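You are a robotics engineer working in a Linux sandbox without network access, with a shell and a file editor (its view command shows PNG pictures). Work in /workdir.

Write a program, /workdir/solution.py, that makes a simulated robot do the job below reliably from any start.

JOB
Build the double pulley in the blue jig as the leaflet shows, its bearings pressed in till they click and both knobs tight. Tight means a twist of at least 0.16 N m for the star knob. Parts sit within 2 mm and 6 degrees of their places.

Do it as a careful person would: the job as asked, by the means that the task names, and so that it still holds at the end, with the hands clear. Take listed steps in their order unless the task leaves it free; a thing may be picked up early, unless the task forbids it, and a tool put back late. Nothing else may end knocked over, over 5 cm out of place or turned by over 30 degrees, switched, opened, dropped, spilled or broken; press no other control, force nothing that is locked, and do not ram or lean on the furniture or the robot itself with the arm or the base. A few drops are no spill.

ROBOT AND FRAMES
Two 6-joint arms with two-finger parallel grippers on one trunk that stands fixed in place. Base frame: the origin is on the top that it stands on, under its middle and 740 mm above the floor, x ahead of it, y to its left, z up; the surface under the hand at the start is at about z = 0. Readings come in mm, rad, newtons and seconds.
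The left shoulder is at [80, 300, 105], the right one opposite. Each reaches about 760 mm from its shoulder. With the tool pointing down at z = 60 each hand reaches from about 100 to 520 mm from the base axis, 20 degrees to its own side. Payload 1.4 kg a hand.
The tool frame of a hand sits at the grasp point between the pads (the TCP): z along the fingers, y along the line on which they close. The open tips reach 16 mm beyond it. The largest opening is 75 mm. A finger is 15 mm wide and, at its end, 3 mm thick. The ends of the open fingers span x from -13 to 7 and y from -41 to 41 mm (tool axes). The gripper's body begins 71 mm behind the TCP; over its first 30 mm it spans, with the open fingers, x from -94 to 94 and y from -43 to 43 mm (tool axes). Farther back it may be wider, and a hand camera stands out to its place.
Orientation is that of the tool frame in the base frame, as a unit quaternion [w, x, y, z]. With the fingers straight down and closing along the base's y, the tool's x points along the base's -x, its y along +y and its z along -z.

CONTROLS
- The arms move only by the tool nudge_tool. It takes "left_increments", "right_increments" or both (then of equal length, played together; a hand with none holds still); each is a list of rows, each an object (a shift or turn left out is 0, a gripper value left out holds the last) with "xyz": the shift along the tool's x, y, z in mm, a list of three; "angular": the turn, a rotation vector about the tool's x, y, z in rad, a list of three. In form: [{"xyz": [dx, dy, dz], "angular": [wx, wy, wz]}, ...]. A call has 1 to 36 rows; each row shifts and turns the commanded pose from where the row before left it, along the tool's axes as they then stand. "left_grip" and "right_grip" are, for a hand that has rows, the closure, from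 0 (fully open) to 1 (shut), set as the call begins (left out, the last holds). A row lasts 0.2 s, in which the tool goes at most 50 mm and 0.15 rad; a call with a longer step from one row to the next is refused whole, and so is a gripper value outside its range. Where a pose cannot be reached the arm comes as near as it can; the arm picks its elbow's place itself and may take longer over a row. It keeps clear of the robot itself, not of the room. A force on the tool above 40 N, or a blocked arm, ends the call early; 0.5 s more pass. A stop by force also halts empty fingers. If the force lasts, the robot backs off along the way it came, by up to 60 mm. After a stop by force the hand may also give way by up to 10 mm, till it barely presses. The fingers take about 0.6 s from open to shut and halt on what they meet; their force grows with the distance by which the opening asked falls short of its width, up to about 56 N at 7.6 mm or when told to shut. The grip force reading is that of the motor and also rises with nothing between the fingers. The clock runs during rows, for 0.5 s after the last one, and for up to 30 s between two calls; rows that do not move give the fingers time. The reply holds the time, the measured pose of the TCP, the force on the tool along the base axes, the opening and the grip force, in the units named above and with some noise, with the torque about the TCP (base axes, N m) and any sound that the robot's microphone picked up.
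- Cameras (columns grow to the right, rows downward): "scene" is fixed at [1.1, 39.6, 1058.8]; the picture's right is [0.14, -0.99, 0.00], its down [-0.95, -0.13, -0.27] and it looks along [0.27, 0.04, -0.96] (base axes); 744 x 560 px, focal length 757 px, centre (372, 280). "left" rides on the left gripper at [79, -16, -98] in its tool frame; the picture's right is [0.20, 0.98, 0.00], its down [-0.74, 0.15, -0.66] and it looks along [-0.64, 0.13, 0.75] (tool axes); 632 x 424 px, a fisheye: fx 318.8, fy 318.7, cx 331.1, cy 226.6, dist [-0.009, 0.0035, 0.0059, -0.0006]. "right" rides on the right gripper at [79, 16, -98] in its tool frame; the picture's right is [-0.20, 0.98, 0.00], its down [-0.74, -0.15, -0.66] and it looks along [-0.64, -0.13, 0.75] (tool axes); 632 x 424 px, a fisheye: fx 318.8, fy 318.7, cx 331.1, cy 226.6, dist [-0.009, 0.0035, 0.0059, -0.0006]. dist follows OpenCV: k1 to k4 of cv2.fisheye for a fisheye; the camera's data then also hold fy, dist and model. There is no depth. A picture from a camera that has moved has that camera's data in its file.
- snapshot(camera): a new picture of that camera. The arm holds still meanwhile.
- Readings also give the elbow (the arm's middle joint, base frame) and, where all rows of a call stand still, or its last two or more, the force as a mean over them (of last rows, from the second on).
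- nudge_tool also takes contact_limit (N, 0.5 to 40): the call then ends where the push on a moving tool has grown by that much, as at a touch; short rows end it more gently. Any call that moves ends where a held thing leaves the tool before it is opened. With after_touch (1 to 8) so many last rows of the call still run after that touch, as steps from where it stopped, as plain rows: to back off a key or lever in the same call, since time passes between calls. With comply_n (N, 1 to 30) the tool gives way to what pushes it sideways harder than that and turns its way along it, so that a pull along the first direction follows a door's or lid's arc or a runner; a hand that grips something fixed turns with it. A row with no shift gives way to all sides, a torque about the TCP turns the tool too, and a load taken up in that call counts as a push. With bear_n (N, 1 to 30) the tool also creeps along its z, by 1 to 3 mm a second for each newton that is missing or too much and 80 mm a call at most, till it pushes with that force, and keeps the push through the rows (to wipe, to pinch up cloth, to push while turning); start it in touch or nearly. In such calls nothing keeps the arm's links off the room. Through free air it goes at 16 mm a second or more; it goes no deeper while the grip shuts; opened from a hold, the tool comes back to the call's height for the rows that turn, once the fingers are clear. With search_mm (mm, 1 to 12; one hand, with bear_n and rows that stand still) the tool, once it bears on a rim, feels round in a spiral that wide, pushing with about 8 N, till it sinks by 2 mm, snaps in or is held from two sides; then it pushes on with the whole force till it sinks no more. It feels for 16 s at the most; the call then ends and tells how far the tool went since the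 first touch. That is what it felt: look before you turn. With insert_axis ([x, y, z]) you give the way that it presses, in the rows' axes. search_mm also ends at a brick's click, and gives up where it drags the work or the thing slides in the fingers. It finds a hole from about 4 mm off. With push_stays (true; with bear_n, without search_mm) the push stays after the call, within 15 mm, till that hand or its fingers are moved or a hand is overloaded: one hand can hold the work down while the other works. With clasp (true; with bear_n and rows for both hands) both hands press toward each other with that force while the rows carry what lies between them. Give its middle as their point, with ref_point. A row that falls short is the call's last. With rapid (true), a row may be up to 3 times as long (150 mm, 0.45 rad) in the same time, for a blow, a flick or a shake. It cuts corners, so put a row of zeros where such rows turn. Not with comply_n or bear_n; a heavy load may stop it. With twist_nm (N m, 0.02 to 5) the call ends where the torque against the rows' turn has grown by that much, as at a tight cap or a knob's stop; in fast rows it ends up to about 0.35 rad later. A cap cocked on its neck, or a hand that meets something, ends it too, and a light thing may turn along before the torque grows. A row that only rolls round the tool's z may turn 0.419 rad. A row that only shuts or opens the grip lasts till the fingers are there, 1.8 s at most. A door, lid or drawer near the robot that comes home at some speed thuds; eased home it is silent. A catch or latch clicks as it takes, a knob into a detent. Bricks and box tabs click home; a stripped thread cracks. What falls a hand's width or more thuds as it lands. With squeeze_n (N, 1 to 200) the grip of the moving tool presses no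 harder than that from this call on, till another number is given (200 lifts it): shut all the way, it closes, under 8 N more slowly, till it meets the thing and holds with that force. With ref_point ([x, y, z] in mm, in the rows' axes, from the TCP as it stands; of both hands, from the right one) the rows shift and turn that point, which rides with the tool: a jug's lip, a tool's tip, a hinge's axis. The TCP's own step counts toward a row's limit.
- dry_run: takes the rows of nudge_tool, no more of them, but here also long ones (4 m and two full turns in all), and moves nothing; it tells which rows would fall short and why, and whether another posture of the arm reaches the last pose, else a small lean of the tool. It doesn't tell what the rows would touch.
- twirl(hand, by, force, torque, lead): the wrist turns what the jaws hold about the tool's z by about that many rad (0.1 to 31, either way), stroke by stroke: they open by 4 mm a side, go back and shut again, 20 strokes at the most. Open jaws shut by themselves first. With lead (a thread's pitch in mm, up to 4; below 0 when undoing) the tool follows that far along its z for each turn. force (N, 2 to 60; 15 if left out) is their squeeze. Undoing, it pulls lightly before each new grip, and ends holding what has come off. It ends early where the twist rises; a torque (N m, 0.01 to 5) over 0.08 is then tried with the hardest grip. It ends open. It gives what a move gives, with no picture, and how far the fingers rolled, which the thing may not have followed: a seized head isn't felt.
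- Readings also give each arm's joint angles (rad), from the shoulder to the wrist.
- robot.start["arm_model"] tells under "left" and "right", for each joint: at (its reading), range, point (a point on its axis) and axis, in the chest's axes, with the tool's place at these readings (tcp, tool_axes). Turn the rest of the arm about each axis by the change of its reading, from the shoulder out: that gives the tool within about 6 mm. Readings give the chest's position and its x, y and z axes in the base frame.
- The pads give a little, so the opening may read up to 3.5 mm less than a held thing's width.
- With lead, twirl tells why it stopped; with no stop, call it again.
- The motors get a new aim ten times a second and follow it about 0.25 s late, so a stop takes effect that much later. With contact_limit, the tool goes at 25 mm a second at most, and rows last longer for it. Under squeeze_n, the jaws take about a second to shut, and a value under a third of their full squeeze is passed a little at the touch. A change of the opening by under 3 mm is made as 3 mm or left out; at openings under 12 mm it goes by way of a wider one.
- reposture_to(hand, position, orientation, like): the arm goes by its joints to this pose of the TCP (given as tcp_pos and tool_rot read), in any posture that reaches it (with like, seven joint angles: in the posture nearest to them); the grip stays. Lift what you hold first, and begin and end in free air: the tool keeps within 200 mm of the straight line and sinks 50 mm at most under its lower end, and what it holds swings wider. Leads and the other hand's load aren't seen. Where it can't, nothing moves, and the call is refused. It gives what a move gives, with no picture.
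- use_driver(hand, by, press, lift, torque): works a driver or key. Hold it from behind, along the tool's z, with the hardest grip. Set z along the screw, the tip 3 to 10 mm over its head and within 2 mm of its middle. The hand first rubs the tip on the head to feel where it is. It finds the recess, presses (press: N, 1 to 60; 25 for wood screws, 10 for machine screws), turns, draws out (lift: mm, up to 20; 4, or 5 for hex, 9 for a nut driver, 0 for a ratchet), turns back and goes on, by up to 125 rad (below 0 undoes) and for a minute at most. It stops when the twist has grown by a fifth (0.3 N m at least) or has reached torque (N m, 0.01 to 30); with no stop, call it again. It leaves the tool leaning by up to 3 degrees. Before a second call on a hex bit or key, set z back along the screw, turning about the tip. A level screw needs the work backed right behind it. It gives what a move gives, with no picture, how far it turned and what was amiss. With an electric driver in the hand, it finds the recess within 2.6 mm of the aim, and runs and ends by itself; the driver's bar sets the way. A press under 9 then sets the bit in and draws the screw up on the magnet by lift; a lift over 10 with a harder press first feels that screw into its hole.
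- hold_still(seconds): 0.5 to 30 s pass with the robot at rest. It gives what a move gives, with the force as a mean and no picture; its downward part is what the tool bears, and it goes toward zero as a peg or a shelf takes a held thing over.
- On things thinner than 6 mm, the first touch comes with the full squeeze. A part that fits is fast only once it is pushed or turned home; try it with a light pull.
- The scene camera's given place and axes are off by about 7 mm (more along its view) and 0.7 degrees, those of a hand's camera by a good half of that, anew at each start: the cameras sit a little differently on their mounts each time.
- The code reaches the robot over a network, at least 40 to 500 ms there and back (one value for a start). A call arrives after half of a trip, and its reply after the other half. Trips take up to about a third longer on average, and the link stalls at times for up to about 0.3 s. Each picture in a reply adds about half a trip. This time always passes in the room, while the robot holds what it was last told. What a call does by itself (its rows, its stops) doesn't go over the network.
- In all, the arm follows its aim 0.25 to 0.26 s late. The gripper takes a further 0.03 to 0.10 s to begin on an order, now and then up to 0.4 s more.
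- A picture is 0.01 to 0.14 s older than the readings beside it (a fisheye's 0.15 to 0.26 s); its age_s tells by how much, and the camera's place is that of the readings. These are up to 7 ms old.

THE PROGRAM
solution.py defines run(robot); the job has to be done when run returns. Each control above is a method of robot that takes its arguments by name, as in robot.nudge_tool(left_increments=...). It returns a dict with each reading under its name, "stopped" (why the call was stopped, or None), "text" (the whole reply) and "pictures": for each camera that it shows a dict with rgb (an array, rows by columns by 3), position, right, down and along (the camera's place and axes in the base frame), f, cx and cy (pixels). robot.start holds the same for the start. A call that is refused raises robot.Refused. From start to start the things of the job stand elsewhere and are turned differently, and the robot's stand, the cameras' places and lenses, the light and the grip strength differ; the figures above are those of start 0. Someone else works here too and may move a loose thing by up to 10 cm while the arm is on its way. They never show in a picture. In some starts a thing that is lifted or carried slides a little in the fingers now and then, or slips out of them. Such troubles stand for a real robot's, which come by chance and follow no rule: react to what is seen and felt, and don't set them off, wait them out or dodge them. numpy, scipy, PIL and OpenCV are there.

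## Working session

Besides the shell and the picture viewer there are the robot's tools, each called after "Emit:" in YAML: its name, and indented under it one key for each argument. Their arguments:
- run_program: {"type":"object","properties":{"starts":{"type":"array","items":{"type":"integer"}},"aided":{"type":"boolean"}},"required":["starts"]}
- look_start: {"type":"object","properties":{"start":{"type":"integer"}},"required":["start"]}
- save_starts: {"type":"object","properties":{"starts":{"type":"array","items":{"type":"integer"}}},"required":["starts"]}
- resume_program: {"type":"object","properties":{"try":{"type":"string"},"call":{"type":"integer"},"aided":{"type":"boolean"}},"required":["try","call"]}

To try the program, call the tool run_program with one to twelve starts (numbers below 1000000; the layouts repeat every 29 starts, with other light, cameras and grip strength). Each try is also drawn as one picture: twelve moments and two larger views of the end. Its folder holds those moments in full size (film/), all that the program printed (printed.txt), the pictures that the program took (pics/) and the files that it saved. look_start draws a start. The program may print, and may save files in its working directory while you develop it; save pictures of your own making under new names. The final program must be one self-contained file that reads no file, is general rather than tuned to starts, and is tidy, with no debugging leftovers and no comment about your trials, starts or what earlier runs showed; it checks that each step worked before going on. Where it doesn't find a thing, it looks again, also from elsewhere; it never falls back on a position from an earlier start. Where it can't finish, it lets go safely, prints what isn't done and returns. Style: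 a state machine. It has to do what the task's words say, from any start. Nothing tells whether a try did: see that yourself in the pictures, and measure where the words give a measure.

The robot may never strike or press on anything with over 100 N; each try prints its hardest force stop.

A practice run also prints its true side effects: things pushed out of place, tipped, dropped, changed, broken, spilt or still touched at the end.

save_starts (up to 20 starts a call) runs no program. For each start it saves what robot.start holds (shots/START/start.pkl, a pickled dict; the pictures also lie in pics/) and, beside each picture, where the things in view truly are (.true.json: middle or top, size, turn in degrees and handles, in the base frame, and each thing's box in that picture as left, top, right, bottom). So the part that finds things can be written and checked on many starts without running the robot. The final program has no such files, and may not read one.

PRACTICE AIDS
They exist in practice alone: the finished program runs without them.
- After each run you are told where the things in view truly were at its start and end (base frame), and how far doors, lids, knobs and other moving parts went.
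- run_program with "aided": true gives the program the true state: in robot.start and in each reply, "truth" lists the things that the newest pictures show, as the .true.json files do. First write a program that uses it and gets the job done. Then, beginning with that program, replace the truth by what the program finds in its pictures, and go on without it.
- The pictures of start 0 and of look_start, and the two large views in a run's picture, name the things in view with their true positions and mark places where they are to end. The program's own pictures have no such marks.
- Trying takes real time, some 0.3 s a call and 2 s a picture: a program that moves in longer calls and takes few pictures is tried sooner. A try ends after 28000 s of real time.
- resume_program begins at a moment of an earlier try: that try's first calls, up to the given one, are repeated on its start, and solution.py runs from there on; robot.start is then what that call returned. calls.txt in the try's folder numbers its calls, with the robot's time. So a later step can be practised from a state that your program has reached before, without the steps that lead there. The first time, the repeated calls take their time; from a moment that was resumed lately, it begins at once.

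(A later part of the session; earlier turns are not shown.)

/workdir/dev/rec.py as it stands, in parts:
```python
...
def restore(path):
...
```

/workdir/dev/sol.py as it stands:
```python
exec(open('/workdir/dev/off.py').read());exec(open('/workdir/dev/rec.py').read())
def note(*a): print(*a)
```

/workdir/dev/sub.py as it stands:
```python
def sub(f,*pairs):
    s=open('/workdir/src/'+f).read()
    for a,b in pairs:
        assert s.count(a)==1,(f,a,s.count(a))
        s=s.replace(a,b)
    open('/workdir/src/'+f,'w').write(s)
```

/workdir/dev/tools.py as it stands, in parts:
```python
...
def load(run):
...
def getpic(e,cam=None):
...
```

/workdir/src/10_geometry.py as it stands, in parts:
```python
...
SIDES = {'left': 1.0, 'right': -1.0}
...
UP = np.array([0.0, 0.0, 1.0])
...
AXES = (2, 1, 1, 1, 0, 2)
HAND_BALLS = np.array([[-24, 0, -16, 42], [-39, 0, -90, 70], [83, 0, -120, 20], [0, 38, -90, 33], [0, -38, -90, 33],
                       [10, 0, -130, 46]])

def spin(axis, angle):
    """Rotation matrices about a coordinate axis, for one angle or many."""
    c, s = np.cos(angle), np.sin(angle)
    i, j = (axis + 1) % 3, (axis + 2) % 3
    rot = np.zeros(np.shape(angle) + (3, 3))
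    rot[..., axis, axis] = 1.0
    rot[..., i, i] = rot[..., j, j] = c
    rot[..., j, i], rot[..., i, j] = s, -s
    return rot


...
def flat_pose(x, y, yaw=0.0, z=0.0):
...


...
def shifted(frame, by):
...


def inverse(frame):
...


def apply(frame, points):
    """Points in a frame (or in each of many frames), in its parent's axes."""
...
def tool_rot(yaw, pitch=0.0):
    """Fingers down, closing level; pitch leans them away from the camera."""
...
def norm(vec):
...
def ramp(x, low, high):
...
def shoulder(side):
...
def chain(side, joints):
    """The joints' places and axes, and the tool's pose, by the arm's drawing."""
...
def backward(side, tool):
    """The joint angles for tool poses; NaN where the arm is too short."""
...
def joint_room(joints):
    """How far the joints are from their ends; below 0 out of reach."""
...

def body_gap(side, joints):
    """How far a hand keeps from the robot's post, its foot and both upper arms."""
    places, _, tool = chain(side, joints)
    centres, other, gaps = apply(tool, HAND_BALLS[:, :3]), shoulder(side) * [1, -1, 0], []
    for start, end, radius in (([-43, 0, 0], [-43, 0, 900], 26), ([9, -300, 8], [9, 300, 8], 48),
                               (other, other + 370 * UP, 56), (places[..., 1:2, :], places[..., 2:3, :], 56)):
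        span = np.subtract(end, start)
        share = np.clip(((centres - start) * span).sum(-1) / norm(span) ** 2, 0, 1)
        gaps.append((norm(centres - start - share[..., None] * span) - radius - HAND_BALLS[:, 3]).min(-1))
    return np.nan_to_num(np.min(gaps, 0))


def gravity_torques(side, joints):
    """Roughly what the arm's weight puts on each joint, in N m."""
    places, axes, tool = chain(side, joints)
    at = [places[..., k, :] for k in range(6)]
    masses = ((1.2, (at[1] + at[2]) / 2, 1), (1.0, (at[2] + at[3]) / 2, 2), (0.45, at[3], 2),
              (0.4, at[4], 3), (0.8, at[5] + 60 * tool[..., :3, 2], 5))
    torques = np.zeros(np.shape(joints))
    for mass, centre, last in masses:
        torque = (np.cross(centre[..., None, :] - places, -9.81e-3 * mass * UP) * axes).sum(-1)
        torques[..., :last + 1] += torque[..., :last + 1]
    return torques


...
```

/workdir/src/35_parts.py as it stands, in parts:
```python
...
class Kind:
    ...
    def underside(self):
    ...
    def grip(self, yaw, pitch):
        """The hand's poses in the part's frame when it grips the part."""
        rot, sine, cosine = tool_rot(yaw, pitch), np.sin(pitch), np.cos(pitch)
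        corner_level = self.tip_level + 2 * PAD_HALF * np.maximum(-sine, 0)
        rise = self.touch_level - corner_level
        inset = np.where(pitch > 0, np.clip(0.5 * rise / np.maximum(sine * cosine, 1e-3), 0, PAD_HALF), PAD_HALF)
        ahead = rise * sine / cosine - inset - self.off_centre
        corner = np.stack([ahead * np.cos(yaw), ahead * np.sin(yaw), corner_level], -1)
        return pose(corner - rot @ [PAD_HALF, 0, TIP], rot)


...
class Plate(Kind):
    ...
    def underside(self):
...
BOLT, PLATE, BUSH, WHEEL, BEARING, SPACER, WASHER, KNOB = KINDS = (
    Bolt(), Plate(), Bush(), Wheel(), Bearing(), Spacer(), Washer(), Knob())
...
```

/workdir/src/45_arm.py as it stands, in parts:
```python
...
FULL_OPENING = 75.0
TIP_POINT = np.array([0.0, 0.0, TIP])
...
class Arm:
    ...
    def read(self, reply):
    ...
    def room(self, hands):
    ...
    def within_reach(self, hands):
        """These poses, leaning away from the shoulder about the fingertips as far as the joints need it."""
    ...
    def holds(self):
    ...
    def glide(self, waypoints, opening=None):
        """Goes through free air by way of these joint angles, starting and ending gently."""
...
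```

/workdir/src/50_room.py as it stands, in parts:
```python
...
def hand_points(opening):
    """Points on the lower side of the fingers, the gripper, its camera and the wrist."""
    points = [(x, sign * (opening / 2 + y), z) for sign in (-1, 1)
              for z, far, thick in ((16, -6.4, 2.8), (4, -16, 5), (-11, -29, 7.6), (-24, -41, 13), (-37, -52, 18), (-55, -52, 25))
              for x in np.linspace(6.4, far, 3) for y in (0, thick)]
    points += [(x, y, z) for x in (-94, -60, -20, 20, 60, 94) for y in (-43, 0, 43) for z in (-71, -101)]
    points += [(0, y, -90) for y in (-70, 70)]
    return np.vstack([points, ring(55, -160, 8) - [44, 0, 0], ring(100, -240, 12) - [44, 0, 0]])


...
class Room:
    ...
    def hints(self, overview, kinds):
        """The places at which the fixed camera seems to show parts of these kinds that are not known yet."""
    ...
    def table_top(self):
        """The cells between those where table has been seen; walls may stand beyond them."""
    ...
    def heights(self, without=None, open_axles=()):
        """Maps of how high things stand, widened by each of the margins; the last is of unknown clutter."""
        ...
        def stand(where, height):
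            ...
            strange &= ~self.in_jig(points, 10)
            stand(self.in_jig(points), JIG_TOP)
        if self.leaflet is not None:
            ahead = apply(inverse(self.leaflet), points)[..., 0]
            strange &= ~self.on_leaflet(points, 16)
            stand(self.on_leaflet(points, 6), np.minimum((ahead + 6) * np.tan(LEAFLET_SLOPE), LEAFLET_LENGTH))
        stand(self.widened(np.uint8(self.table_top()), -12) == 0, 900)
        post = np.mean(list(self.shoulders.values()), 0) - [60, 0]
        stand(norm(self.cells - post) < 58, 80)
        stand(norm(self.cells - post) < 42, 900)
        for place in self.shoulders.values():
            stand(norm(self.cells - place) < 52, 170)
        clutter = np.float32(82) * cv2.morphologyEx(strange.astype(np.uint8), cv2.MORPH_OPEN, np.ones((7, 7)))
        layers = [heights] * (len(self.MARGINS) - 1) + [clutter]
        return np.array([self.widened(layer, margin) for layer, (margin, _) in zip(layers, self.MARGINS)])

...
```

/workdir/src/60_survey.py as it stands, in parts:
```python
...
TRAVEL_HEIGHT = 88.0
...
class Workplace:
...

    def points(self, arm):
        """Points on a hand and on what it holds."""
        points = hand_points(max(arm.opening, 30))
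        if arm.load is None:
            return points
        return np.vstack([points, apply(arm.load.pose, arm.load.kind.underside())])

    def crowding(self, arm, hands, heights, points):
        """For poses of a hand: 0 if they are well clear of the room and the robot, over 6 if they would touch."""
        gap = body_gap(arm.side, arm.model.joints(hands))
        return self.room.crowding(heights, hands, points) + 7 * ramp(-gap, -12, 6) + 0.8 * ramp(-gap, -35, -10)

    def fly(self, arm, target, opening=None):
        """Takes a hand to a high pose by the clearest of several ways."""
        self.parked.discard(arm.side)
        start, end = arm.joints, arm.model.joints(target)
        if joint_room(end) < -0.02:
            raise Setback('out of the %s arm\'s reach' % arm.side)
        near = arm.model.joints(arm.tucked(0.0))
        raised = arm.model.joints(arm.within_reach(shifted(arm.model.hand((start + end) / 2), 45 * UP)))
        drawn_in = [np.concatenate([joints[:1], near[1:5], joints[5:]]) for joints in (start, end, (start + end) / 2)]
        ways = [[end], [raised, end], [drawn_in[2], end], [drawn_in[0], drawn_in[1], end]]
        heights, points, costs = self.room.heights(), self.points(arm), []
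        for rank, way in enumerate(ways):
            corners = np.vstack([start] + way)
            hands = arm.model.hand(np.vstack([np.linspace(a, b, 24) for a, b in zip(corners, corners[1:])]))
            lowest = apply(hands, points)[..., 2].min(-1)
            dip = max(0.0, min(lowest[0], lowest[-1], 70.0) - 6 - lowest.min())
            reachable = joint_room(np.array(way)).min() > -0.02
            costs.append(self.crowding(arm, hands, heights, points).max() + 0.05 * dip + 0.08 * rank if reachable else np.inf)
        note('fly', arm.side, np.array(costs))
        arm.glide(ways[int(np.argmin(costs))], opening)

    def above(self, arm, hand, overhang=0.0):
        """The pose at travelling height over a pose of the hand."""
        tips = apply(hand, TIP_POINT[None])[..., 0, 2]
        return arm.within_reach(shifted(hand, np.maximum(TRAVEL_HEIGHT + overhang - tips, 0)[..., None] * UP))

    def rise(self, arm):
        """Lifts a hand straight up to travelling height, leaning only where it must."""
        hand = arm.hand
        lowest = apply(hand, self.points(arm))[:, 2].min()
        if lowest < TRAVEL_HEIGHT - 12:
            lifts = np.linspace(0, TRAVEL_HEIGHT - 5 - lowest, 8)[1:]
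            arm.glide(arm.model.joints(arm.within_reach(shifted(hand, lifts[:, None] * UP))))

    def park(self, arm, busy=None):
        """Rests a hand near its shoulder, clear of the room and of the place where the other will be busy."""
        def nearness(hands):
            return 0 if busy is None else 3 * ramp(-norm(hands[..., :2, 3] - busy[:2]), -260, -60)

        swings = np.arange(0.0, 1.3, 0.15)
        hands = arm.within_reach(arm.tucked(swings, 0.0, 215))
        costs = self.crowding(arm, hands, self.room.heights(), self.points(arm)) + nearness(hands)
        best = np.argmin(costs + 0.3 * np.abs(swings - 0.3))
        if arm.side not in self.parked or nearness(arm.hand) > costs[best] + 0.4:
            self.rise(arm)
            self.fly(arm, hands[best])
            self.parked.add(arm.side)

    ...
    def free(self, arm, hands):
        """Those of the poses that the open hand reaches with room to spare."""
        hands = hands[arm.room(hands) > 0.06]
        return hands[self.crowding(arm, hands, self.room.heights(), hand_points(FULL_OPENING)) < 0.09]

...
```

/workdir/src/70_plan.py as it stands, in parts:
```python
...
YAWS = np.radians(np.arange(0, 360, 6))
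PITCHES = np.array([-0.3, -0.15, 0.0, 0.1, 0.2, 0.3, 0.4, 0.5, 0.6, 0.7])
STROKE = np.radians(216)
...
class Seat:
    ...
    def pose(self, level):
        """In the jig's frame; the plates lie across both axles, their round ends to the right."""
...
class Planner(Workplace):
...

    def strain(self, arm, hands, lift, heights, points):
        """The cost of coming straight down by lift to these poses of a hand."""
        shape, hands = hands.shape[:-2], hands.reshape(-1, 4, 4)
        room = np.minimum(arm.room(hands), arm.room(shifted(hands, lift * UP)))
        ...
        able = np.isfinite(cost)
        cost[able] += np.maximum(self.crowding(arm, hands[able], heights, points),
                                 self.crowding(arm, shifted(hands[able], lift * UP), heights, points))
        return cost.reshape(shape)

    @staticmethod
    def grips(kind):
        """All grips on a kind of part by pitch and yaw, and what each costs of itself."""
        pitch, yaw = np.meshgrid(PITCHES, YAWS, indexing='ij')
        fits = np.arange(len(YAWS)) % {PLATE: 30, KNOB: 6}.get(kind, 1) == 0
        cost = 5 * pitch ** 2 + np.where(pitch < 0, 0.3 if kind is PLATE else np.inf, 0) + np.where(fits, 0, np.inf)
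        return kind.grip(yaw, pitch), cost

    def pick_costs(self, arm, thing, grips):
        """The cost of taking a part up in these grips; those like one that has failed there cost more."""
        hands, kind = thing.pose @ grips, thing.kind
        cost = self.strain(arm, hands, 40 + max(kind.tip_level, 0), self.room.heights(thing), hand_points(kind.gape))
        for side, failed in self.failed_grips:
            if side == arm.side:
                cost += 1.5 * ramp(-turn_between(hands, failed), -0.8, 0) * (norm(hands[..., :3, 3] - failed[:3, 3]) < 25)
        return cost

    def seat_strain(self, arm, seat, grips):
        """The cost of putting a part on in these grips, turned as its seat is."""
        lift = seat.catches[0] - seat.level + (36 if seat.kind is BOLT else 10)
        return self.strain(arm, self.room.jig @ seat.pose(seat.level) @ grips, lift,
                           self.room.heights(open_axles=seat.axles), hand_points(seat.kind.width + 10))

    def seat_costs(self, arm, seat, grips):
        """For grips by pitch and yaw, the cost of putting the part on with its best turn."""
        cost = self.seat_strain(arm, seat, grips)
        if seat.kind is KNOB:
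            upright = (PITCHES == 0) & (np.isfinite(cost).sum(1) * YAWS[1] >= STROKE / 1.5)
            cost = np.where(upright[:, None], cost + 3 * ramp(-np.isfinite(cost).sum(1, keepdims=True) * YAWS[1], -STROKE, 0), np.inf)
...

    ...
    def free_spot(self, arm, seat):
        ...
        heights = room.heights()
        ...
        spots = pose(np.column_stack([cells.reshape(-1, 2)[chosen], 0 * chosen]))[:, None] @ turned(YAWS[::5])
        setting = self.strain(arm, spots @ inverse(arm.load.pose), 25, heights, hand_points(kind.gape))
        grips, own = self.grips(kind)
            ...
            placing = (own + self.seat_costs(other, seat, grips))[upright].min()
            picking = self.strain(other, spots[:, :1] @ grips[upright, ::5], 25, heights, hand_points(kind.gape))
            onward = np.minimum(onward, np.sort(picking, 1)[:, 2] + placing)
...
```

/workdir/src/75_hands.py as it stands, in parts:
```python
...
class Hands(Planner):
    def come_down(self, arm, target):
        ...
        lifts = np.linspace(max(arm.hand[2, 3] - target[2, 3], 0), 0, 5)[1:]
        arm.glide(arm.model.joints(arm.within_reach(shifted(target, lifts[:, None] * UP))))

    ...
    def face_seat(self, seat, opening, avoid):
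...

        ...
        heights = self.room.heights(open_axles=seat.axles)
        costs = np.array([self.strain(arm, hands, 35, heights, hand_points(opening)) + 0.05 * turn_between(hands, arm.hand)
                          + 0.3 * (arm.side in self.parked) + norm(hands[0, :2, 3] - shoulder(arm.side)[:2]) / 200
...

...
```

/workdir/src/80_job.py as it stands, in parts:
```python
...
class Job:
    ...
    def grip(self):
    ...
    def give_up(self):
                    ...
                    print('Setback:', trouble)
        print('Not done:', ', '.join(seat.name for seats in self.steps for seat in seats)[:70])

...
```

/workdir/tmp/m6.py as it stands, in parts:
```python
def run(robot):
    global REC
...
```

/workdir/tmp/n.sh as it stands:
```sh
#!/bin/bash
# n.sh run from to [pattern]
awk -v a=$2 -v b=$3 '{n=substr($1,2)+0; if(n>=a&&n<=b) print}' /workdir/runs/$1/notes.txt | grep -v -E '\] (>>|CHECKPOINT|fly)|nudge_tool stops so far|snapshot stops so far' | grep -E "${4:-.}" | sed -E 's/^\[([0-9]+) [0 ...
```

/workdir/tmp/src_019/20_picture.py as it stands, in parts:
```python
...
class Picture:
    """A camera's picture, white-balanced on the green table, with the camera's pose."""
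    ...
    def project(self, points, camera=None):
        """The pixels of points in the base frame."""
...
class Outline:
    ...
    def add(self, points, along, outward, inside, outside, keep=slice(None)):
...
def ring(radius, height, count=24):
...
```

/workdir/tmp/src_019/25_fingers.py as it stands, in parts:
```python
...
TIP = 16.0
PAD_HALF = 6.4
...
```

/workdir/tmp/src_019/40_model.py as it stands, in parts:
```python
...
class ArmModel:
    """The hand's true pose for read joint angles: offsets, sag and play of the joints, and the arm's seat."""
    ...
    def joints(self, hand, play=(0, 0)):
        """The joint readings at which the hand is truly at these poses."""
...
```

View /workdir/tmp/a.png

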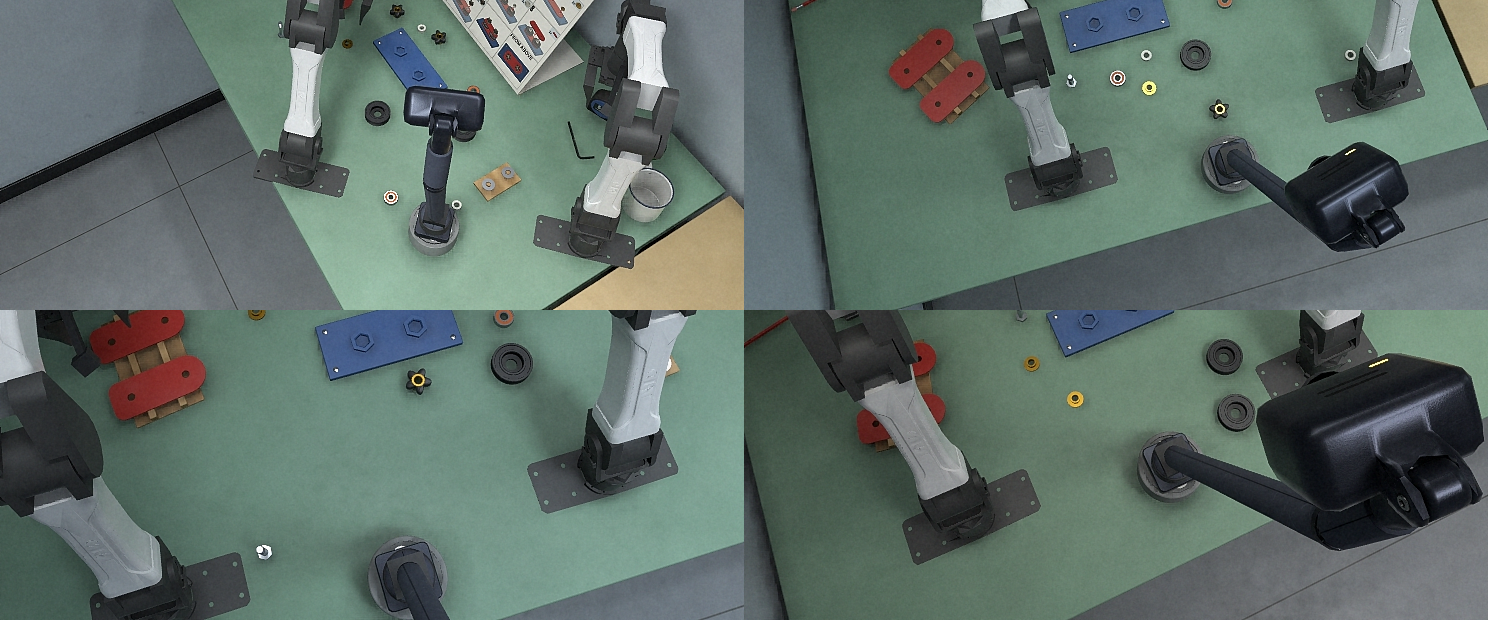

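```bash
cd /workdir && cat > tmp/e1.py <<'E'
exec(open('dev/sub.py').read())
s=open('src/10_geometry.py').read()
a=s.index("HAND_BALLS =");b=s.index("\n\n\ndef spin")
s=s[:a].rstrip('\n')+s[b:]
a=s.index("def body_gap");b=s.index("def gravity_torques")
s=s[:a]+'''def finger_points(opening):
    """Points on the fingers, in the tool's frame."""
    return np.array([(x, sign * (opening / 2 + y), z) for sign in (-1, 1)
                     for z, far, thick in ((16, -6.4, 2.8), (4, -16, 5), (-11, -29, 7.6), (-24, -41, 13), (-37, -52, 18), (-55, -52, 25))
                     for x in np.linspace(6.4, far, 3) for y in (0, thick)])


def body_gap(side, joints, opening):
    """How far a hand keeps from the robot's post and its foot, and from the arms' bases and upper arms."""
    def beyond(*excess):
        excess = np.stack(excess, -1)
        return norm(np.maximum(excess, 0)) + np.minimum(excess.max(-1), 0)

    places, _, tool = chain(side, joints)
    slides = [(x, sign * (opening / 2 + 17), -67, 12) for x in (-8, -83) for sign in (-1, 1)]
    balls = np.vstack([np.pad(finger_points(opening)[1::2], ((0, 0), (0, 1))), slides,
                       (84, -18 * SIDES[side], -118, 16), (-44, 0, -75, 50), (0, 0, -117, 34), (-44, 0, -166, 35)])
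    centres = apply(tool, balls[:, :3])
    x, y, z = centres[..., 0], np.abs(centres[..., 1]), centres[..., 2]
    upper = places[..., 2:3, :] - places[..., 1:2, :]
    share = np.clip(((centres - places[..., 1:2, :]) * upper).sum(-1) / norm(upper) ** 2, 0, 1)
    gaps = (np.hypot(x + 5, y) - 22, beyond(np.hypot(x, y) - 47, z - 76), beyond(np.abs(x - 64) - 34, np.abs(y - 300) - 110, z - 59),
            beyond(np.hypot(x - 58, y - 300) - 45, z - 127), norm(centres[..., :2] - shoulder(side)[:2] * [1, -1]) - 50,
            norm(centres - places[..., 1:2, :] - share[..., None] * upper) - 48)
    return np.nan_to_num((np.min(gaps, 0) - balls[:, 3]).min(-1))


'''+s[b:]
open('src/10_geometry.py','w').write(s)
sub('50_room.py',('''    points = [(x, sign * (opening / 2 + y), z) for sign in (-1, 1)
              for z, far, thick in ((16, -6.4, 2.8), (4, -16, 5), (-11, -29, 7.6), (-24, -41, 13), (-37, -52, 18), (-55, -52, 25))
              for x in np.linspace(6.4, far, 3) for y in (0, thick)]
    points += [(x, y, z) for x in (-94, -60, -20, 20, 60, 94) for y in (-43, 0, 43) for z in (-71, -101)]
    points += [(0, y, -90) for y in (-70, 70)]
    return np.vstack([points, ring(55, -160, 8) - [44, 0, 0], ring(100, -240, 12) - [44, 0, 0]])''',
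'''    body = [(x, y, z) for x in (-94, -60, -20, 20, 60, 94) for y in (-43, 0, 43) for z in (-71, -101)] + [(0, -70, -90), (0, 70, -90)]
    return np.vstack([finger_points(opening), body, ring(55, -160, 8) - [44, 0, 0], ring(100, -240, 12) - [44, 0, 0]])'''))
E
python3 tmp/e1.py && cat > tmp/s8.py <<'E'
exec(open('/workdir/tmp/s6.py').read().split("H0=")[0])
g=body_gap('left',backward('left',P),75)[np.r_[~O,np.ones(len(P)-nb,bool)]];n=(~O).sum()
print(np.percentile(g[:n],[1,5,25,50,75,95,99]).round(1),np.percentile(g[n:],[1,5]).round(1))
seen=pickle.load(open('tmp/seen.pkl','rb'));done=set()
PI=np.array([-.6,-.45,-.3,-.15,0,.1,.2,.3,.4,.5,.6,.7])
for (l,k,x,y),t in sorted(seen.items()):
    if (l,k,x//8,y//8) in done or min(np.hypot(x-60,abs(y)-300),np.hypot(x,y)+20)>165 and x>125: continue
    done.add((l,k,x//8,y//8));K=NAMES[k];pitch,yaw=np.meshgrid(PI,YAWS,indexing='ij');G=flat_pose(x,y,0,K.rests_at)@K.grip(yaw,pitch);out=[]
    for s in SIDES:
        m=ArmModel(s,None);gs=[]
        for lift in (0,20,45):
            q=m.joints(shifted(G,lift*UP));gs.append(np.where(joint_room(q)>.04,body_gap(s,q,K.gape),-99))
        out.append(np.min(gs,0).max(1))
    o=np.max(out,0)
    if o[4:8].max()<25: print(l,k,x,y,np.maximum(o,-99).round().astype(int))
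E
python3 tmp/s8.py
```

```text
[-21.5 -12.3  -4.   -0.9   1.8   6.6  13.2] [-14.   -4.3]
2 spacer 69 -36 [28 26 19 17 16 12  3 -4 -6 -6  1  8]
3 spacer 123 -203 [19 18 18 18 16 11  5  0 -4  3  5  7]
8 ball bearing 168 -293 [ 32  29  24  20  12   4  -3  -8  -9  -8 -14   9]
8 pulley wheel 40 -106 [25 23 21 17 17 17 22 21 17 18 24 17]
11 spacer 138 -289 [ 10   6   0  -3 -15 -22 -28 -33 -36 -39 -19 -18]
19 axle bolt 83 168 [14 13  9  8  5  2  2  2  4  6  8  9]
20 ball bearing 172 -263 [53 37 32 28 20 13  6  1  1 18 17 24]
25 pulley wheel 37 -135 [17 17 16 14  9 10 14 16 13 17 19 17]
```

```bash
cd /workdir && cat > tmp/e1.py <<'E'
exec(open('dev/sub.py').read())
sub('35_parts.py',('''        rot, sine, cosine = tool_rot(yaw, pitch), np.sin(pitch), np.cos(pitch)
        corner_level = self.tip_level + 2 * PAD_HALF * np.maximum(-sine, 0)
        rise = self.touch_level - corner_level
        inset = np.where(pitch > 0, np.clip(0.5 * rise / np.maximum(sine * cosine, 1e-3), 0, PAD_HALF), PAD_HALF)
        ahead = rise * sine / cosine - inset - self.off_centre
        corner = np.stack([ahead * np.cos(yaw), ahead * np.sin(yaw), corner_level], -1)
        return pose(corner - rot @ [PAD_HALF, 0, TIP], rot)
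''','''        rot, slope, rise = tool_rot(yaw, pitch), np.abs(np.tan(pitch)) + 1e-6, self.touch_level - self.tip_level
        ahead = np.where(pitch >= 0, rise * slope - np.minimum(0.5 * rise * (slope + 1 / slope), PAD_HALF),
                         np.minimum(0.35 * rise / slope, PAD_HALF)) - self.off_centre
        lowest_corner = np.stack([ahead * np.cos(yaw), ahead * np.sin(yaw), self.tip_level + 0 * ahead], -1)
        return pose(lowest_corner - np.where(pitch >= 0, PAD_HALF, -PAD_HALF)[..., None] * rot[..., 0] - TIP * rot[..., 2], rot)
'''))
sub('50_room.py',('''        stand(norm(self.cells - post) < 58, 80)
        stand(norm(self.cells - post) < 42, 900)
        for place in self.shoulders.values():
            stand(norm(self.cells - place) < 52, 170)
''','''        strange &= norm(self.cells - post) > 60
        stand(norm(self.cells - post) < 42, 70)
        stand(norm(self.cells - post) < 22, 900)
        for place in self.shoulders.values():
            strange &= (np.abs(self.cells - place) > [52, 118]).any(-1)
            stand(norm(self.cells - place) < 40, 130)
'''))
sub('60_survey.py',('''    def points(self, arm):
        """Points on a hand and on what it holds."""
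        points = hand_points(max(arm.opening, 30))
        if arm.load is None:
            return points
        return np.vstack([points, apply(arm.load.pose, arm.load.kind.underside())])

    def crowding(self, arm, hands, heights, points):
        """For poses of a hand: 0 if they are well clear of the room and the robot, over 6 if they would touch."""
        gap = body_gap(arm.side, arm.model.joints(hands))
        return self.room.crowding(heights, hands, points) + 7 * ramp(-gap, -12, 6) + 0.8 * ramp(-gap, -35, -10)
''','''    @staticmethod
    def points(arm):
        """Points on a hand and on what it holds."""
        points = hand_points(arm.opening)
        return points if arm.load is None else np.vstack([points, apply(arm.load.pose, arm.load.kind.underside())])

    def crowding(self, arm, hands, heights, opening=None):
        """For poses of a hand, as it is or empty with this opening: 0 if they are well clear, over 6 if they would touch."""
        points, opening = (self.points(arm), arm.opening) if opening is None else (hand_points(opening), opening)
        gap = body_gap(arm.side, arm.model.joints(hands), opening)
        return self.room.crowding(heights, hands, points) + 7 * ramp(-gap, -3, 6) + 1.8 * ramp(-gap, -24, -3)

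    @staticmethod
    def passable(arm, hands):
        """Poses on the way up or down, leaning as the joints need it and shifted as the robot's own body needs it."""
        hands = arm.within_reach(hands)
        shifts = np.vstack([ring(radius, 0.0, 12) for radius in (0, 8, 16, 30, 45, 65)])[11:]
        choices = shifted(hands[..., None, :, :], shifts)
        joints, height = arm.model.joints(choices), apply(hands, TIP_POINT[None])[..., 2]
        cost = (np.maximum(20 - body_gap(arm.side, joints, arm.opening), 0) + 0.2 * norm(shifts)
                + 100 * (joint_room(joints) < 0.03) + 100 * (norm(shifts) > np.maximum(height - 30, 0)))
        return shifted(hands, shifts[cost.argmin(-1)])
'''),
('''        heights, points, costs = self.room.heights(), self.points(arm), []''','''        heights, points, costs = self.room.heights(), self.points(arm), []'''),
('''self.crowding(arm, hands, heights, points).max() + 0.05''','''self.crowding(arm, hands, heights, opening).max() + 0.05'''),
('''        return arm.within_reach(shifted(hand, np.maximum(TRAVEL_HEIGHT''','''        return self.passable(arm, shifted(hand, np.maximum(TRAVEL_HEIGHT'''),
('''            arm.glide(arm.model.joints(arm.within_reach(shifted(hand, lifts[:, None] * UP))))''','''            arm.glide(arm.model.joints(self.passable(arm, shifted(hand, lifts[:, None] * UP))))'''),
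('''        swings = np.arange(0.0, 1.3, 0.15)''','''        swings = np.arange(0.0, 1.7, 0.15)'''),
('''self.crowding(arm, hands, self.room.heights(), self.points(arm)) + nearness''','''self.crowding(arm, hands, self.room.heights()) + nearness'''),
('''self.room.heights(), hand_points(FULL_OPENING)) < 0.09]''','''self.room.heights(), FULL_OPENING) < 0.09]'''))
sub('70_plan.py',('PITCHES = np.array([-0.3,','PITCHES = np.array([-0.6, -0.45, -0.3,'),
('def strain(self, arm, hands, lift, heights, points):','def strain(self, arm, hands, lift, heights, opening):'),
('''heights, points),
                                 self.crowding(arm, shifted(hands[able], lift * UP), heights, points))''','''heights, opening),
                                 self.crowding(arm, shifted(hands[able], lift * UP), heights, opening))'''),
('np.where(pitch < 0, 0.3 if kind is PLATE else np.inf, 0)','0.3 * (pitch < 0)'),
('''40 + max(kind.tip_level, 0), self.room.heights(thing), hand_points(kind.gape))''','''30 + max(kind.tip_level, 0), self.room.heights(thing), kind.gape)'''),
('hand_points(seat.kind.width + 10))','seat.kind.width + 10)'),
('''        cost = self.seat_strain(arm, seat, grips)
''','''        cost = self.seat_strain(arm, seat, grips)
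        cost[PITCHES < (-0.35 if seat.kind is PLATE else 0)] = np.inf
'''),
('''inverse(arm.load.pose), 25, heights, hand_points(kind.gape))''','''inverse(arm.load.pose), 25, heights, kind.gape)'''),
('''::5], 25, heights, hand_points(kind.gape))''','''::5], 25, heights, kind.gape)'''))
sub('75_hands.py',('arm.glide(arm.model.joints(arm.within_reach(shifted(target, lifts[:, None] * UP))))','arm.glide(arm.model.joints(self.passable(arm, shifted(target, lifts[:, None] * UP))))'),
('heights, hand_points(opening)) + 0.05','heights, opening) + 0.05'))
sub('80_job.py',("seat in seats)[:70])","seat in seats))"))
E
python3 tmp/e1.py && grep -n "hand_points" src/*.py; python3 tmp/s8.py; sed -i 's/def run(robot):/def print(*a,**k):\n    import builtins\n    builtins.print(*([" ".join(map(str,a))[:90]] if not k else a),**k)\ndef run(robot):/' tmp/m6.py; cat tmp/m6.py; python3 build.py tmp/m6.py
```

```text
src/50_room.py:8:def hand_points(opening):
src/60_survey.py:22:        points = hand_points(arm.opening)
src/60_survey.py:27:        points, opening = (self.points(arm), arm.opening) if opening is None else (hand_points(opening), opening)
[-21.5 -12.3  -4.   -0.9   1.8   6.6  13.2] [-14.   -4.3]
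2 spacer 69 -36 [23 23 17 17 16 12  3 -4 -6 -6  1  8]
3 spacer 123 -203 [14 14 16 18 16 11  5  0 -4  3  5  7]
8 ball bearing 168 -293 [ 30  26  22  20  12   4  -3  -8  -9  -8 -14   9]
8 pulley wheel 40 -106 [25 24 22 16 17 17 22 21 17 18 24 17]
11 spacer 138 -289 [  7   2   0  -3 -15 -22 -28 -33 -36 -39 -19 -18]
19 axle bolt 83 168 [13 14 10  8  5  2  2  2  4  6  8  9]
20 ball bearing 172 -263 [50 34 31 29 20 13  6  1  1 18 17 24]
25 pulley wheel 37 -135 [17 18 16 15  9 10 14 16 13 17 19 17]
def print(*a,**k):
    import builtins
    builtins.print(*([" ".join(map(str,a))[:90]] if not k else a),**k)
def run(robot):
    global REC
    watchdog(5400);robot=REC=Recorder(robot,int(RESUME[1]) if RESUME else 0)
    try:
        job=restore(f'/workdir/runs/{RESUME[0]}/ck_{RESUME[1]}.pkl') if RESUME else Job(robot)
        job.MOST_SETBACKS=job.setbacks+5
        job.run(job.choose if RESUME else None)
    except BaseException: print(_tb.format_exc()[-300:])
    robot.save()
```

Emit:
run_program:
  starts: [98,89,106,107]
  aided: true

```text
start 98: the program ran to its end; ended at 910 s after 663 calls; force stops 0; side effects: none; picture: runs/023_start98/film.png
truly, at the start (base frame, mm): side plate middle [271.0, 452.0, 18.0], turned -60.0 degrees; side plate middle [349.0, 496.0, 18.0], turned -60.0 degrees; axle bolt middle [276.0, 328.0, 26.0], turned 35.0 degrees; flanged bush middle [179.0, 98.0, 5.0], turned -157.0 degrees; pulley wheel middle [217.0, -4.0, 8.0], turned -50.0 degrees; spacer middle [242.0, 86.0, 4.0], turned -14.0 degrees; washer middle [297.0, -270.0, 17.0], turned -108.0 degrees; axle bolt middle [228.0, 237.0, 26.0], turned 174.0 degrees; flanged bush middle [420.0, 201.0, 5.0], turned 26.0 degrees; pulley wheel middle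 [433.0, -209.0, 8.0], turned 100.0 degrees; spacer middle [138.0, -289.0, 4.0], turned -142.0 degrees; washer middle [347.0, -286.0, 17.0], turned -108.0 degrees; ball bearing middle [307.0, -92.0, 5.0], turned -43.0 degrees; star knob middle [394.0, 125.0, 11.0], turned -154.0 degrees; ball bearing middle [213.0, 151.0, 5.0], turned -180.0 degrees; star knob middle [101.0, -14.0, 11.0], turned 135.0 degrees
truly, at the end (base frame, mm): side plate middle [328.0, 125.0, 18.0], turned -89.0 degrees; side plate middle [328.0, 125.0, 48.0], turned -90.0 degrees; pulley wheel middle [328.0, 165.0, 30.0], turned -51.0 degrees; washer middle [328.0, 165.0, 51.0], turned -49.0 degrees; pulley wheel middle [328.0, 85.0, 30.0], turned 165.0 degrees; washer middle [328.0, 85.0, 51.0], turned -100.0 degrees; star knob middle [327.0, 165.0, 64.0], turned 162.0 degrees; star knob middle [327.0, 86.0, 64.0], turned 147.0 degrees; washer pegs middle [322.0, -278.0, 10.0], turned -108.0 degrees; plate rest middle [310.0, 474.0, 8.0], turned -60.0 degrees; hex key middle [548.0, -235.0, 3.0], turned -115.0 degrees; enamel mug middle [568.0, -405.0, 40.0], turned 50.0 degrees; notebook middle [608.0, 475.0, 7.0], turned -84.0 degrees; pulley leaflet middle [578.0, 101.0, 133.0], turned -86.0 degrees; tape measure middle [638.0, -205.0, 33.0], turned -70.0 degrees; insulating tape middle [668.0, -325.0, 10.0], turned -90.0 degrees
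Setback: the robot's own body is in the right arm's way
Done.

start 89: the program ran to its end; ended at 606 s after 344 calls; force stops 0; side effects: none; picture: runs/023_start89/film.png
truly, at the start (base frame, mm): side plate middle [550.0, 380.0, 18.0], turned -123.0 degrees; side plate middle [626.0, 331.0, 18.0], turned -123.0 degrees; axle bolt middle [654.0, 243.0, 26.0], turned 13.0 degrees; flanged bush middle [702.0, 450.0, 5.0], turned -138.0 degrees; pulley wheel middle [241.0, 178.0, 8.0], turned 21.0 degrees; spacer middle [503.0, 134.0, 4.0], turned 52.0 degrees; washer middle [126.0, -91.0, 17.0], turned -133.0 degrees; axle bolt middle [399.0, 459.0, 26.0], turned -154.0 degrees; flanged bush middle [414.0, 298.0, 5.0], turned -27.0 degrees; pulley wheel middle [250.0, -16.0, 8.0], turned -107.0 degrees; spacer middle [69.0, -36.0, 4.0], turned 35.0 degrees; washer middle [164.0, -127.0, 17.0], turned -133.0 degrees; ball bearing middle [354.0, -20.0, 5.0], turned 173.0 degrees; star knob middle [534.0, 203.0, 11.0], turned -22.0 degrees; ball bearing middle [50.0, 100.0, 5.0], turned -180.0 degrees; star knob middle [481.0, 87.0, 11.0], turned 27.0 degrees
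truly, at the end (base frame, mm): side plate middle [392.0, 139.0, 18.0], turned -135.0 degrees; side plate middle [626.0, 331.0, 18.0], turned -123.0 degrees; axle bolt middle [363.0, 111.0, 36.0], turned -15.0 degrees; flanged bush middle [702.0, 450.0, 5.0], turned -138.0 degrees; pulley wheel middle [241.0, 178.0, 8.0], turned 21.0 degrees; spacer middle [503.0, 134.0, 4.0], turned 52.0 degrees; washer middle [126.0, -91.0, 17.0], turned -133.0 degrees; axle bolt middle [420.0, 168.0, 36.0], turned -136.0 degrees; flanged bush middle [420.0, 168.0, 24.0], turned -17.0 degrees; pulley wheel middle [250.0, -16.0, 8.0], turned -107.0 degrees; spacer middle [69.0, -36.0, 4.0], turned 35.0 degrees; washer middle [164.0, -127.0, 17.0], turned -133.0 degrees; ball bearing middle [354.0, -20.0, 5.0], turned 173.0 degrees; star knob middle [534.0, 203.0, 11.0], turned -22.0 degrees; ball bearing middle [50.0, 100.0, 5.0], turned -180.0 degrees; star knob middle [481.0, 87.0, 11.0], turned 27.0 degrees
Setback: the axle bolt does not show under the hand
Not done: flanged bush on the right, pulley wheel on the left, pulley wheel on the right,

start 106: the program ran to its end; ended at 916 s after 647 calls; force stops 0; side effects: none; picture: runs/023_start106/film.png
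truly, at the start (base frame, mm): side plate middle [342.0, 258.0, 18.0], turned -82.0 degrees; side plate middle [431.0, 271.0, 18.0], turned -82.0 degrees; axle bolt middle [83.0, 168.0, 26.0], turned 89.0 degrees; flanged bush middle [420.0, 101.0, 5.0], turned -12.0 degrees; pulley wheel middle [236.0, -231.0, 8.0], turned -171.0 degrees; spacer middle [347.0, -369.0, 4.0], turned -39.0 degrees; washer middle [176.0, -432.0, 17.0], turned -84.0 degrees; axle bolt middle [464.0, -15.0, 26.0], turned -146.0 degrees; flanged bush middle [376.0, -211.0, 5.0], turned 74.0 degrees; pulley wheel middle [471.0, -330.0, 8.0], turned 0.0 degrees; spacer middle [435.0, -399.0, 4.0], turned 54.0 degrees; washer middle [228.0, -427.0, 17.0], turned -84.0 degrees; ball bearing middle [415.0, -147.0, 5.0], turned 13.0 degrees; star knob middle [247.0, -92.0, 11.0], turned 102.0 degrees; ball bearing middle [308.0, -245.0, 5.0], turned 1.0 degrees; star knob middle [386.0, -295.0, 11.0], turned -149.0 degrees
truly, at the end (base frame, mm): side plate middle [328.0, -75.0, 18.0], turned -91.0 degrees; side plate middle [328.0, -75.0, 48.0], turned -90.0 degrees; axle bolt middle [328.0, -115.0, 36.0], turned 83.0 degrees; pulley wheel middle [328.0, -35.0, 30.0], turned -175.0 degrees; washer middle [328.0, -115.0, 51.0], turned -84.0 degrees; axle bolt middle [328.0, -35.0, 36.0], turned -156.0 degrees; pulley wheel middle [328.0, -115.0, 30.0], turned 22.0 degrees; star knob middle [328.0, -114.0, 64.0], turned 109.0 degrees; star knob middle [327.0, -35.0, 64.0], turned 177.0 degrees; washer pegs middle [202.0, -429.0, 10.0], turned -84.0 degrees; plate rest middle [387.0, 264.0, 8.0], turned -82.0 degrees; hex key middle [548.0, -435.0, 3.0], turned -115.0 degrees; pencil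 middle [538.0, 445.0, 4.0], turned -75.0 degrees; tape measure middle [638.0, -405.0, 33.0], turned -70.0 degrees; notebook middle [608.0, 275.0, 7.0], turned -84.0 degrees; enamel mug middle [568.0, -605.0, 40.0], turned 50.0 degrees
Setback: the axle bolt does not show under the hand
Setback: the axle bolt does not show under the hand
Setback: the flanged bush does not show under the hand
Done.

start 107: the program ran to its end; ended at 881 s after 638 calls; force stops 0; side effects: none; picture: runs/023_start107/film.png
truly, at the start (base frame, mm): side plate middle [308.0, 320.0, 18.0], turned -94.0 degrees; side plate middle [397.0, 314.0, 18.0], turned -94.0 degrees; axle bolt middle [429.0, -90.0, 26.0], turned -114.0 degrees; flanged bush middle [450.0, 6.0, 5.0], turned 74.0 degrees; pulley wheel middle [217.0, -366.0, 8.0], turned 71.0 degrees; spacer middle [220.0, -116.0, 4.0], turned 97.0 degrees; washer middle [368.0, -293.0, 17.0], turned -62.0 degrees; axle bolt middle [210.0, 136.0, 26.0], turned -18.0 degrees; flanged bush middle [215.0, 476.0, 5.0], turned -41.0 degrees; pulley wheel middle [432.0, 109.0, 8.0], turned 8.0 degrees; spacer middle [284.0, -266.0, 4.0], turned 131.0 degrees; washer middle [414.0, -269.0, 17.0], turned -62.0 degrees; ball bearing middle [250.0, -21.0, 5.0], turned -174.0 degrees; star knob middle [202.0, 48.0, 11.0], turned -69.0 degrees; ball bearing middle [172.0, -263.0, 5.0], turned 108.0 degrees; star knob middle [361.0, -188.0, 11.0], turned 133.0 degrees
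truly, at the end (base frame, mm): side plate middle [328.0, 25.0, 48.0], turned -90.0 degrees; side plate middle [328.0, 25.0, 18.0], turned -89.0 degrees; axle bolt middle [328.0, -15.0, 36.0], turned -97.0 degrees; pulley wheel middle [328.0, -15.0, 30.0], turned 2.0 degrees; washer middle [328.0, 65.0, 51.0], turned -30.0 degrees; pulley wheel middle [328.0, 65.0, 30.0], turned 11.0 degrees; washer middle [328.0, -15.0, 51.0], turned -106.0 degrees; star knob middle [328.0, 64.0, 64.0], turned -108.0 degrees; star knob middle [328.0, -14.0, 64.0], turned 104.0 degrees; plate rest middle [353.0, 317.0, 8.0], turned -94.0 degrees; washer pegs middle [391.0, -281.0, 10.0], turned -62.0 degrees; hex key middle [548.0, -335.0, 3.0], turned -115.0 degrees; pencil middle [538.0, 545.0, 4.0], turned -75.0 degrees; enamel mug middle [568.0, -505.0, 40.0], turned 50.0 degrees; notebook middle [608.0, 375.0, 7.0], turned -84.0 degrees; tape measure middle [638.0, -305.0, 33.0], turned -70.0 degrees
Done.
```

```bash
cd /workdir && ls runs | tail -5 && W=170 tmp/n.sh 023_start89 0 400 'DO|SETBACK|look_at|ghost|spot|learnt|leaflet' | head -70
```

```text
022_start0
023_start106
023_start107
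023_start89
023_start98
21 learnt left 1177 [0.3 0.2 0.4 0.3 0.2 0.2 0.3 0.3] [1.5 0.0 -0.4 1.2 1. -1.7 0.0 -0.0 0.9 1.0 0.1 0.0] [-10.1 -11.0 -0.8 -0.1 0.4 0.2]
49 learnt right 305 [0.1 0.3 0.2 0.2 0.3 0.3 0.4] [1.9 0.6 -0.2 0.2 1.0 -3.1 0.0 0.0 0.8 1.4 0.1 0.0] [9.5 -16.6 0.0 -0.5 0.6 0.1]
49 jig [381.8 140.4] -0.7 leaflet 0.8 [524. 36.] -0.7
59 DO axle bolt on the left left 0.0 False [379.3 461.3] pitch 0.0
61 look_at axle bolt 0.9 [1.1 0.0 -0.0]
63 look_at axle bolt 0.8 [-0.0 -0.5 -1.0]
84 DO axle bolt on the right left 1.9 False [637.3 254.3] pitch 0.6
86 look_at axle bolt 0.8 [-0.7 -1.0 -0.4]
88 look_at axle bolt 0.5 [1.6 1.3 -0.7]
88 SETBACK the axle bolt does not show under the hand 
91 DO axle bolt on the right left 2.7 False [636.5 253.2] pitch 0.6
93 look_at axle bolt 0.9 [3.0 -1.5 -0.3]
95 look_at axle bolt 0.7 [0.4 0.3 -2.1]
118 DO side plate left 0.9 False [532.8 385.6] pitch 0.3
120 look_at side plate 0.9 [-0.1 0.0 -1.1]
122 look_at side plate 0.9 [0.4 -0.6 0.1]
149 DO flanged bush on the left left 0.0 False [398.5 299.9] pitch 0.0
151 look_at flanged bush 1.0 [1.3 -0.0 -0.1]
153 look_at flanged bush 0.9 [-0.2 0.0 0.7]
```

```bash
cd /workdir && for r in 98 106 107; do echo == $r; W=130 tmp/n.sh 023_start$r 0 900 'SETBACK|DO.*True|SLID|DROP|felt|SEATED.*knob' ; done; W=130 tmp/n.sh 023_start106 0 300 'DO|look_at|SETBACK' | head -40
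```

```text
== 98
313 felt -0.3
356 felt -0.5
393 DO spacer on the right right 14.8 True [121.7 -279.9] pitch 0.6
397 SETBACK the robot's own body is in the right arm's way 
403 DO spacer on the right right 12.4 True [121.4 -280.1 ] pitch 0.6
572 SEATED? star knob on the left 0.5 [-0.4 -0.1 4.3 ] <329,164 z57-78 y-44 t0>
598 SEATED? star knob on the left 0.5 [-0.0 -0.1 0.2] <327,165 z53-74 y161 t0>
631 SEATED? star knob on the right 0.6 [-0.4 0.1 5.0] <329,84 z57-78 y-60 t0>
662 SEATED? star knob on the right 0.7 [0.4 0.3 -0.1] <327,86 z53-74 y147 t0>
== 106
53 SETBACK the axle bolt does not show under the hand 
60 SETBACK the axle bolt does not show under the hand 
88 DO axle bolt on the right left 4.8 True [79.2 186.4] pitch 0.1
173 SETBACK the flanged bush does not show under the hand 
352 felt -0.3
395 felt -0.5
562 SEATED? star knob on the left 0.6 [0.1 -0.2 4.2] <329,-35 z57-78 y-15 t0>
588 SEATED? star knob on the left 0.5 [0. -0.0 0.0] <327,-35 z53-74 y176 t0>
620 SEATED? star knob on the right 0.5 [-0.0 -0.0 4.6] <328,-116 z57-78 y-100 t0>
646 SEATED? star knob on the right 0.7 [0.5 0.1 0.0] <328,-114 z53-74 y109 t0>
== 107
330 felt -1.5
376 felt -1.2
544 SEATED? star knob on the left 0.4 [0.2 -0. 3.5] <329,66 z57-78 y46 t0>
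573 SEATED? star knob on the left 0.5 [0.4 -0.3 0.7] <328,64 z53-74 y-109 t0>
606 SEATED? star knob on the right 0.6 [-0.0 0.2 5.2] <328,-16 z57-78 y-87 t0>
637 SEATED? star knob on the right 0.7 [0.4 -0.0 0.4] <328,-14 z53-74 y104 t0>
48 DO axle bolt on the left right 0.4 False [457.8 -3.6] pitch 0.3
51 look_at axle bolt 0.8 [-1.9 -1.3 -0.0]
53 look_at axle bolt 0.5 [0.9 0.8 -0.0]
53 SETBACK the axle bolt does not show under the hand 
56 DO axle bolt on the left right 0.4 False [455.9 -5.0] pitch 0.3
58 look_at axle bolt 0.8 [1.8 -1.0 -0.1]
60 look_at axle bolt 0.5 [0.3 1.2 -1.2]
60 SETBACK the axle bolt does not show under the hand 
63 DO axle bolt on the left right 0.5 False [457.7 -6.1] pitch 0.3
65 look_at axle bolt 0.7 [1. -0.9 -0.2]
67 look_at axle bolt 0.8 [0.5 1.9 -1.4]
88 DO axle bolt on the right left 4.8 True [79.2 186.4] pitch 0.1
91 look_at axle bolt 0.8 [4.6 0.4 0.0]
93 look_at axle bolt 0.8 [-1.1 0.1 2.7]
110 DO axle bolt on the right right 0.0 False [224. 0.] pitch 0.0
113 look_at axle bolt 0.7 [0.6 -0.2 0.0]
115 look_at axle bolt 0.7 [-0.5 -0.8 1.9]
136 DO side plate left 0.8 False [342.0 269.8] pitch 0.2
139 look_at side plate 0.9 [1.5 -0.3 -1.4]
141 look_at side plate 0.9 [0.0 -0.3 -1.1]
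168 DO flanged bush on the right right 0.0 False [366.7 -199.5 ] pitch 0.0
171 look_at flanged bush 0.8 [1.3 0.3 -0.2]
173 look_at flanged bush 0.0 [0. -0. -0.]
173 SETBACK the flanged bush does not show under the hand 
176 DO flanged bush on the right right 0.0 False [368.1 -199.1] pitch 0.0
178 look_at flanged bush 0.0 [0. 0. 0.]
178 DO flanged bush on the right right 0.1 False [338.8 -253.4] pitch 0.0
180 look_at flanged bush 1.0 [-0.3 -0.2 -0.2]
182 look_at flanged bush 0.7 [-0.3 0.3 -0.2]
208 DO flanged bush on the left left 0.1 False [417.0 112. ] pitch 0.0
211 look_at flanged bush 0.9 [0.2 -1.4 -0.3]
213 look_at flanged bush 1.0 [1.0 0.9 -1.6]
239 DO pulley wheel on the left right 0.0 False [227.7 -216.1] pitch 0.0
242 look_at pulley wheel 1.0 [0.1 -0.4 0.1]
244 look_at pulley wheel 1.0 [0.3 0.6 0.6]
274 DO pulley wheel on the right right 0.0 False [459.7 -317.3] pitch 0.0
276 look_at pulley wheel 1.0 [0.1 -1.7 -2.1]
278 look_at pulley wheel 0.9 [1.2 -0.6 -1.9]
```

```bash
cd /workdir && cat > tmp/t1.py <<'E'
exec(open('/workdir/dev/sol.py').read())
import glob
cks=sorted(glob.glob('runs/023_start89/ck_*.pkl'),key=lambda f:int(f.split('_')[-1][:-4]));print([int(f.split('_')[-1][:-4]) for f in cks][:12])
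job=restore(cks[-1]);room=job.room
L=load('023_start89')
sc=[e for e in L if e['name']=='snapshot' and e['kw']['camera']=='scene']
p=Picture(getpic(sc[-1]))
print(room.hints(p,[BUSH]));print(p.project([702,450,5]))
print([(t.kind.name,t.pose[:2,3].round(),round(t.belief,2)) for t in room.things if t.kind is BUSH])
H=room.heights()
def g(a): return cv2.cvtColor(np.clip(a,0,255).astype(np.uint8)[::-1,::-1],cv2.COLOR_GRAY2RGB)
top=np.hstack([g(room.searched*60),g(H[2]*2+H[-1]/2)]);bot=np.hstack([g(room.bare/(room.seen+.01)*200+(room.seen<.5)*80),g(room.table_top()*200.)])
im=np.vstack([top,bot]);sc=cv2.resize(p.raw,(690,520))
cv2.imwrite('tmp/a.png',np.hstack([im,sc])[...,::-1])
for e in L[180:]:
    if e['name']=='snapshot' and e['kw']['camera']!='scene': print(e['kw']['camera'][0],np.round(e['reply']['pictures'][e['kw']['camera']]['position'][:2]).astype(int),end='')
E
python3 tmp/t1.py
```

```text
[59, 84, 91, 118, 149, 180, 183, 186, 189, 192, 195, 198]
[array([530., 210.]), array([474.,  94.]), array([ 208., -492.]), array([ 228., -502.]), array([-126.,  216.])]
[203.43 181.27]
[('flanged bush', array([681., 461.]), np.float64(4.35))]
l [344 138]l [262 558]l [587 119]l [563 544]l [310 655]l [344 164]l [597 441]r [ 231 -282]r [ 275 -276]r [ 160 -301]l [112 576]l [321 206]l [614 224]l [449 570]l [619 334]l [ 19 118]l [362 153]l [195 543]r [ 243 -176]r [ 304 -373]r [ 128 -429]r [ 117 -476]l [454 651]l [584 376]l [213  52]l [477 597]l [600 440]l [145 560]l [619 334]l [587 119]r [ 231 -150]r [ 232 -282]r [ 308 -163]r [ 307 -373]r [  10 -105]r [ 158 -300]l [611 223]l [564 543]l [278 191]l [334 557]l [539  20]l [600 442]l [557 475]l [528 511]l [220 274]l [530 121]l [506 636]l [263 118]l [600 440]r [ 157 -411]r [ 118 -477]
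```

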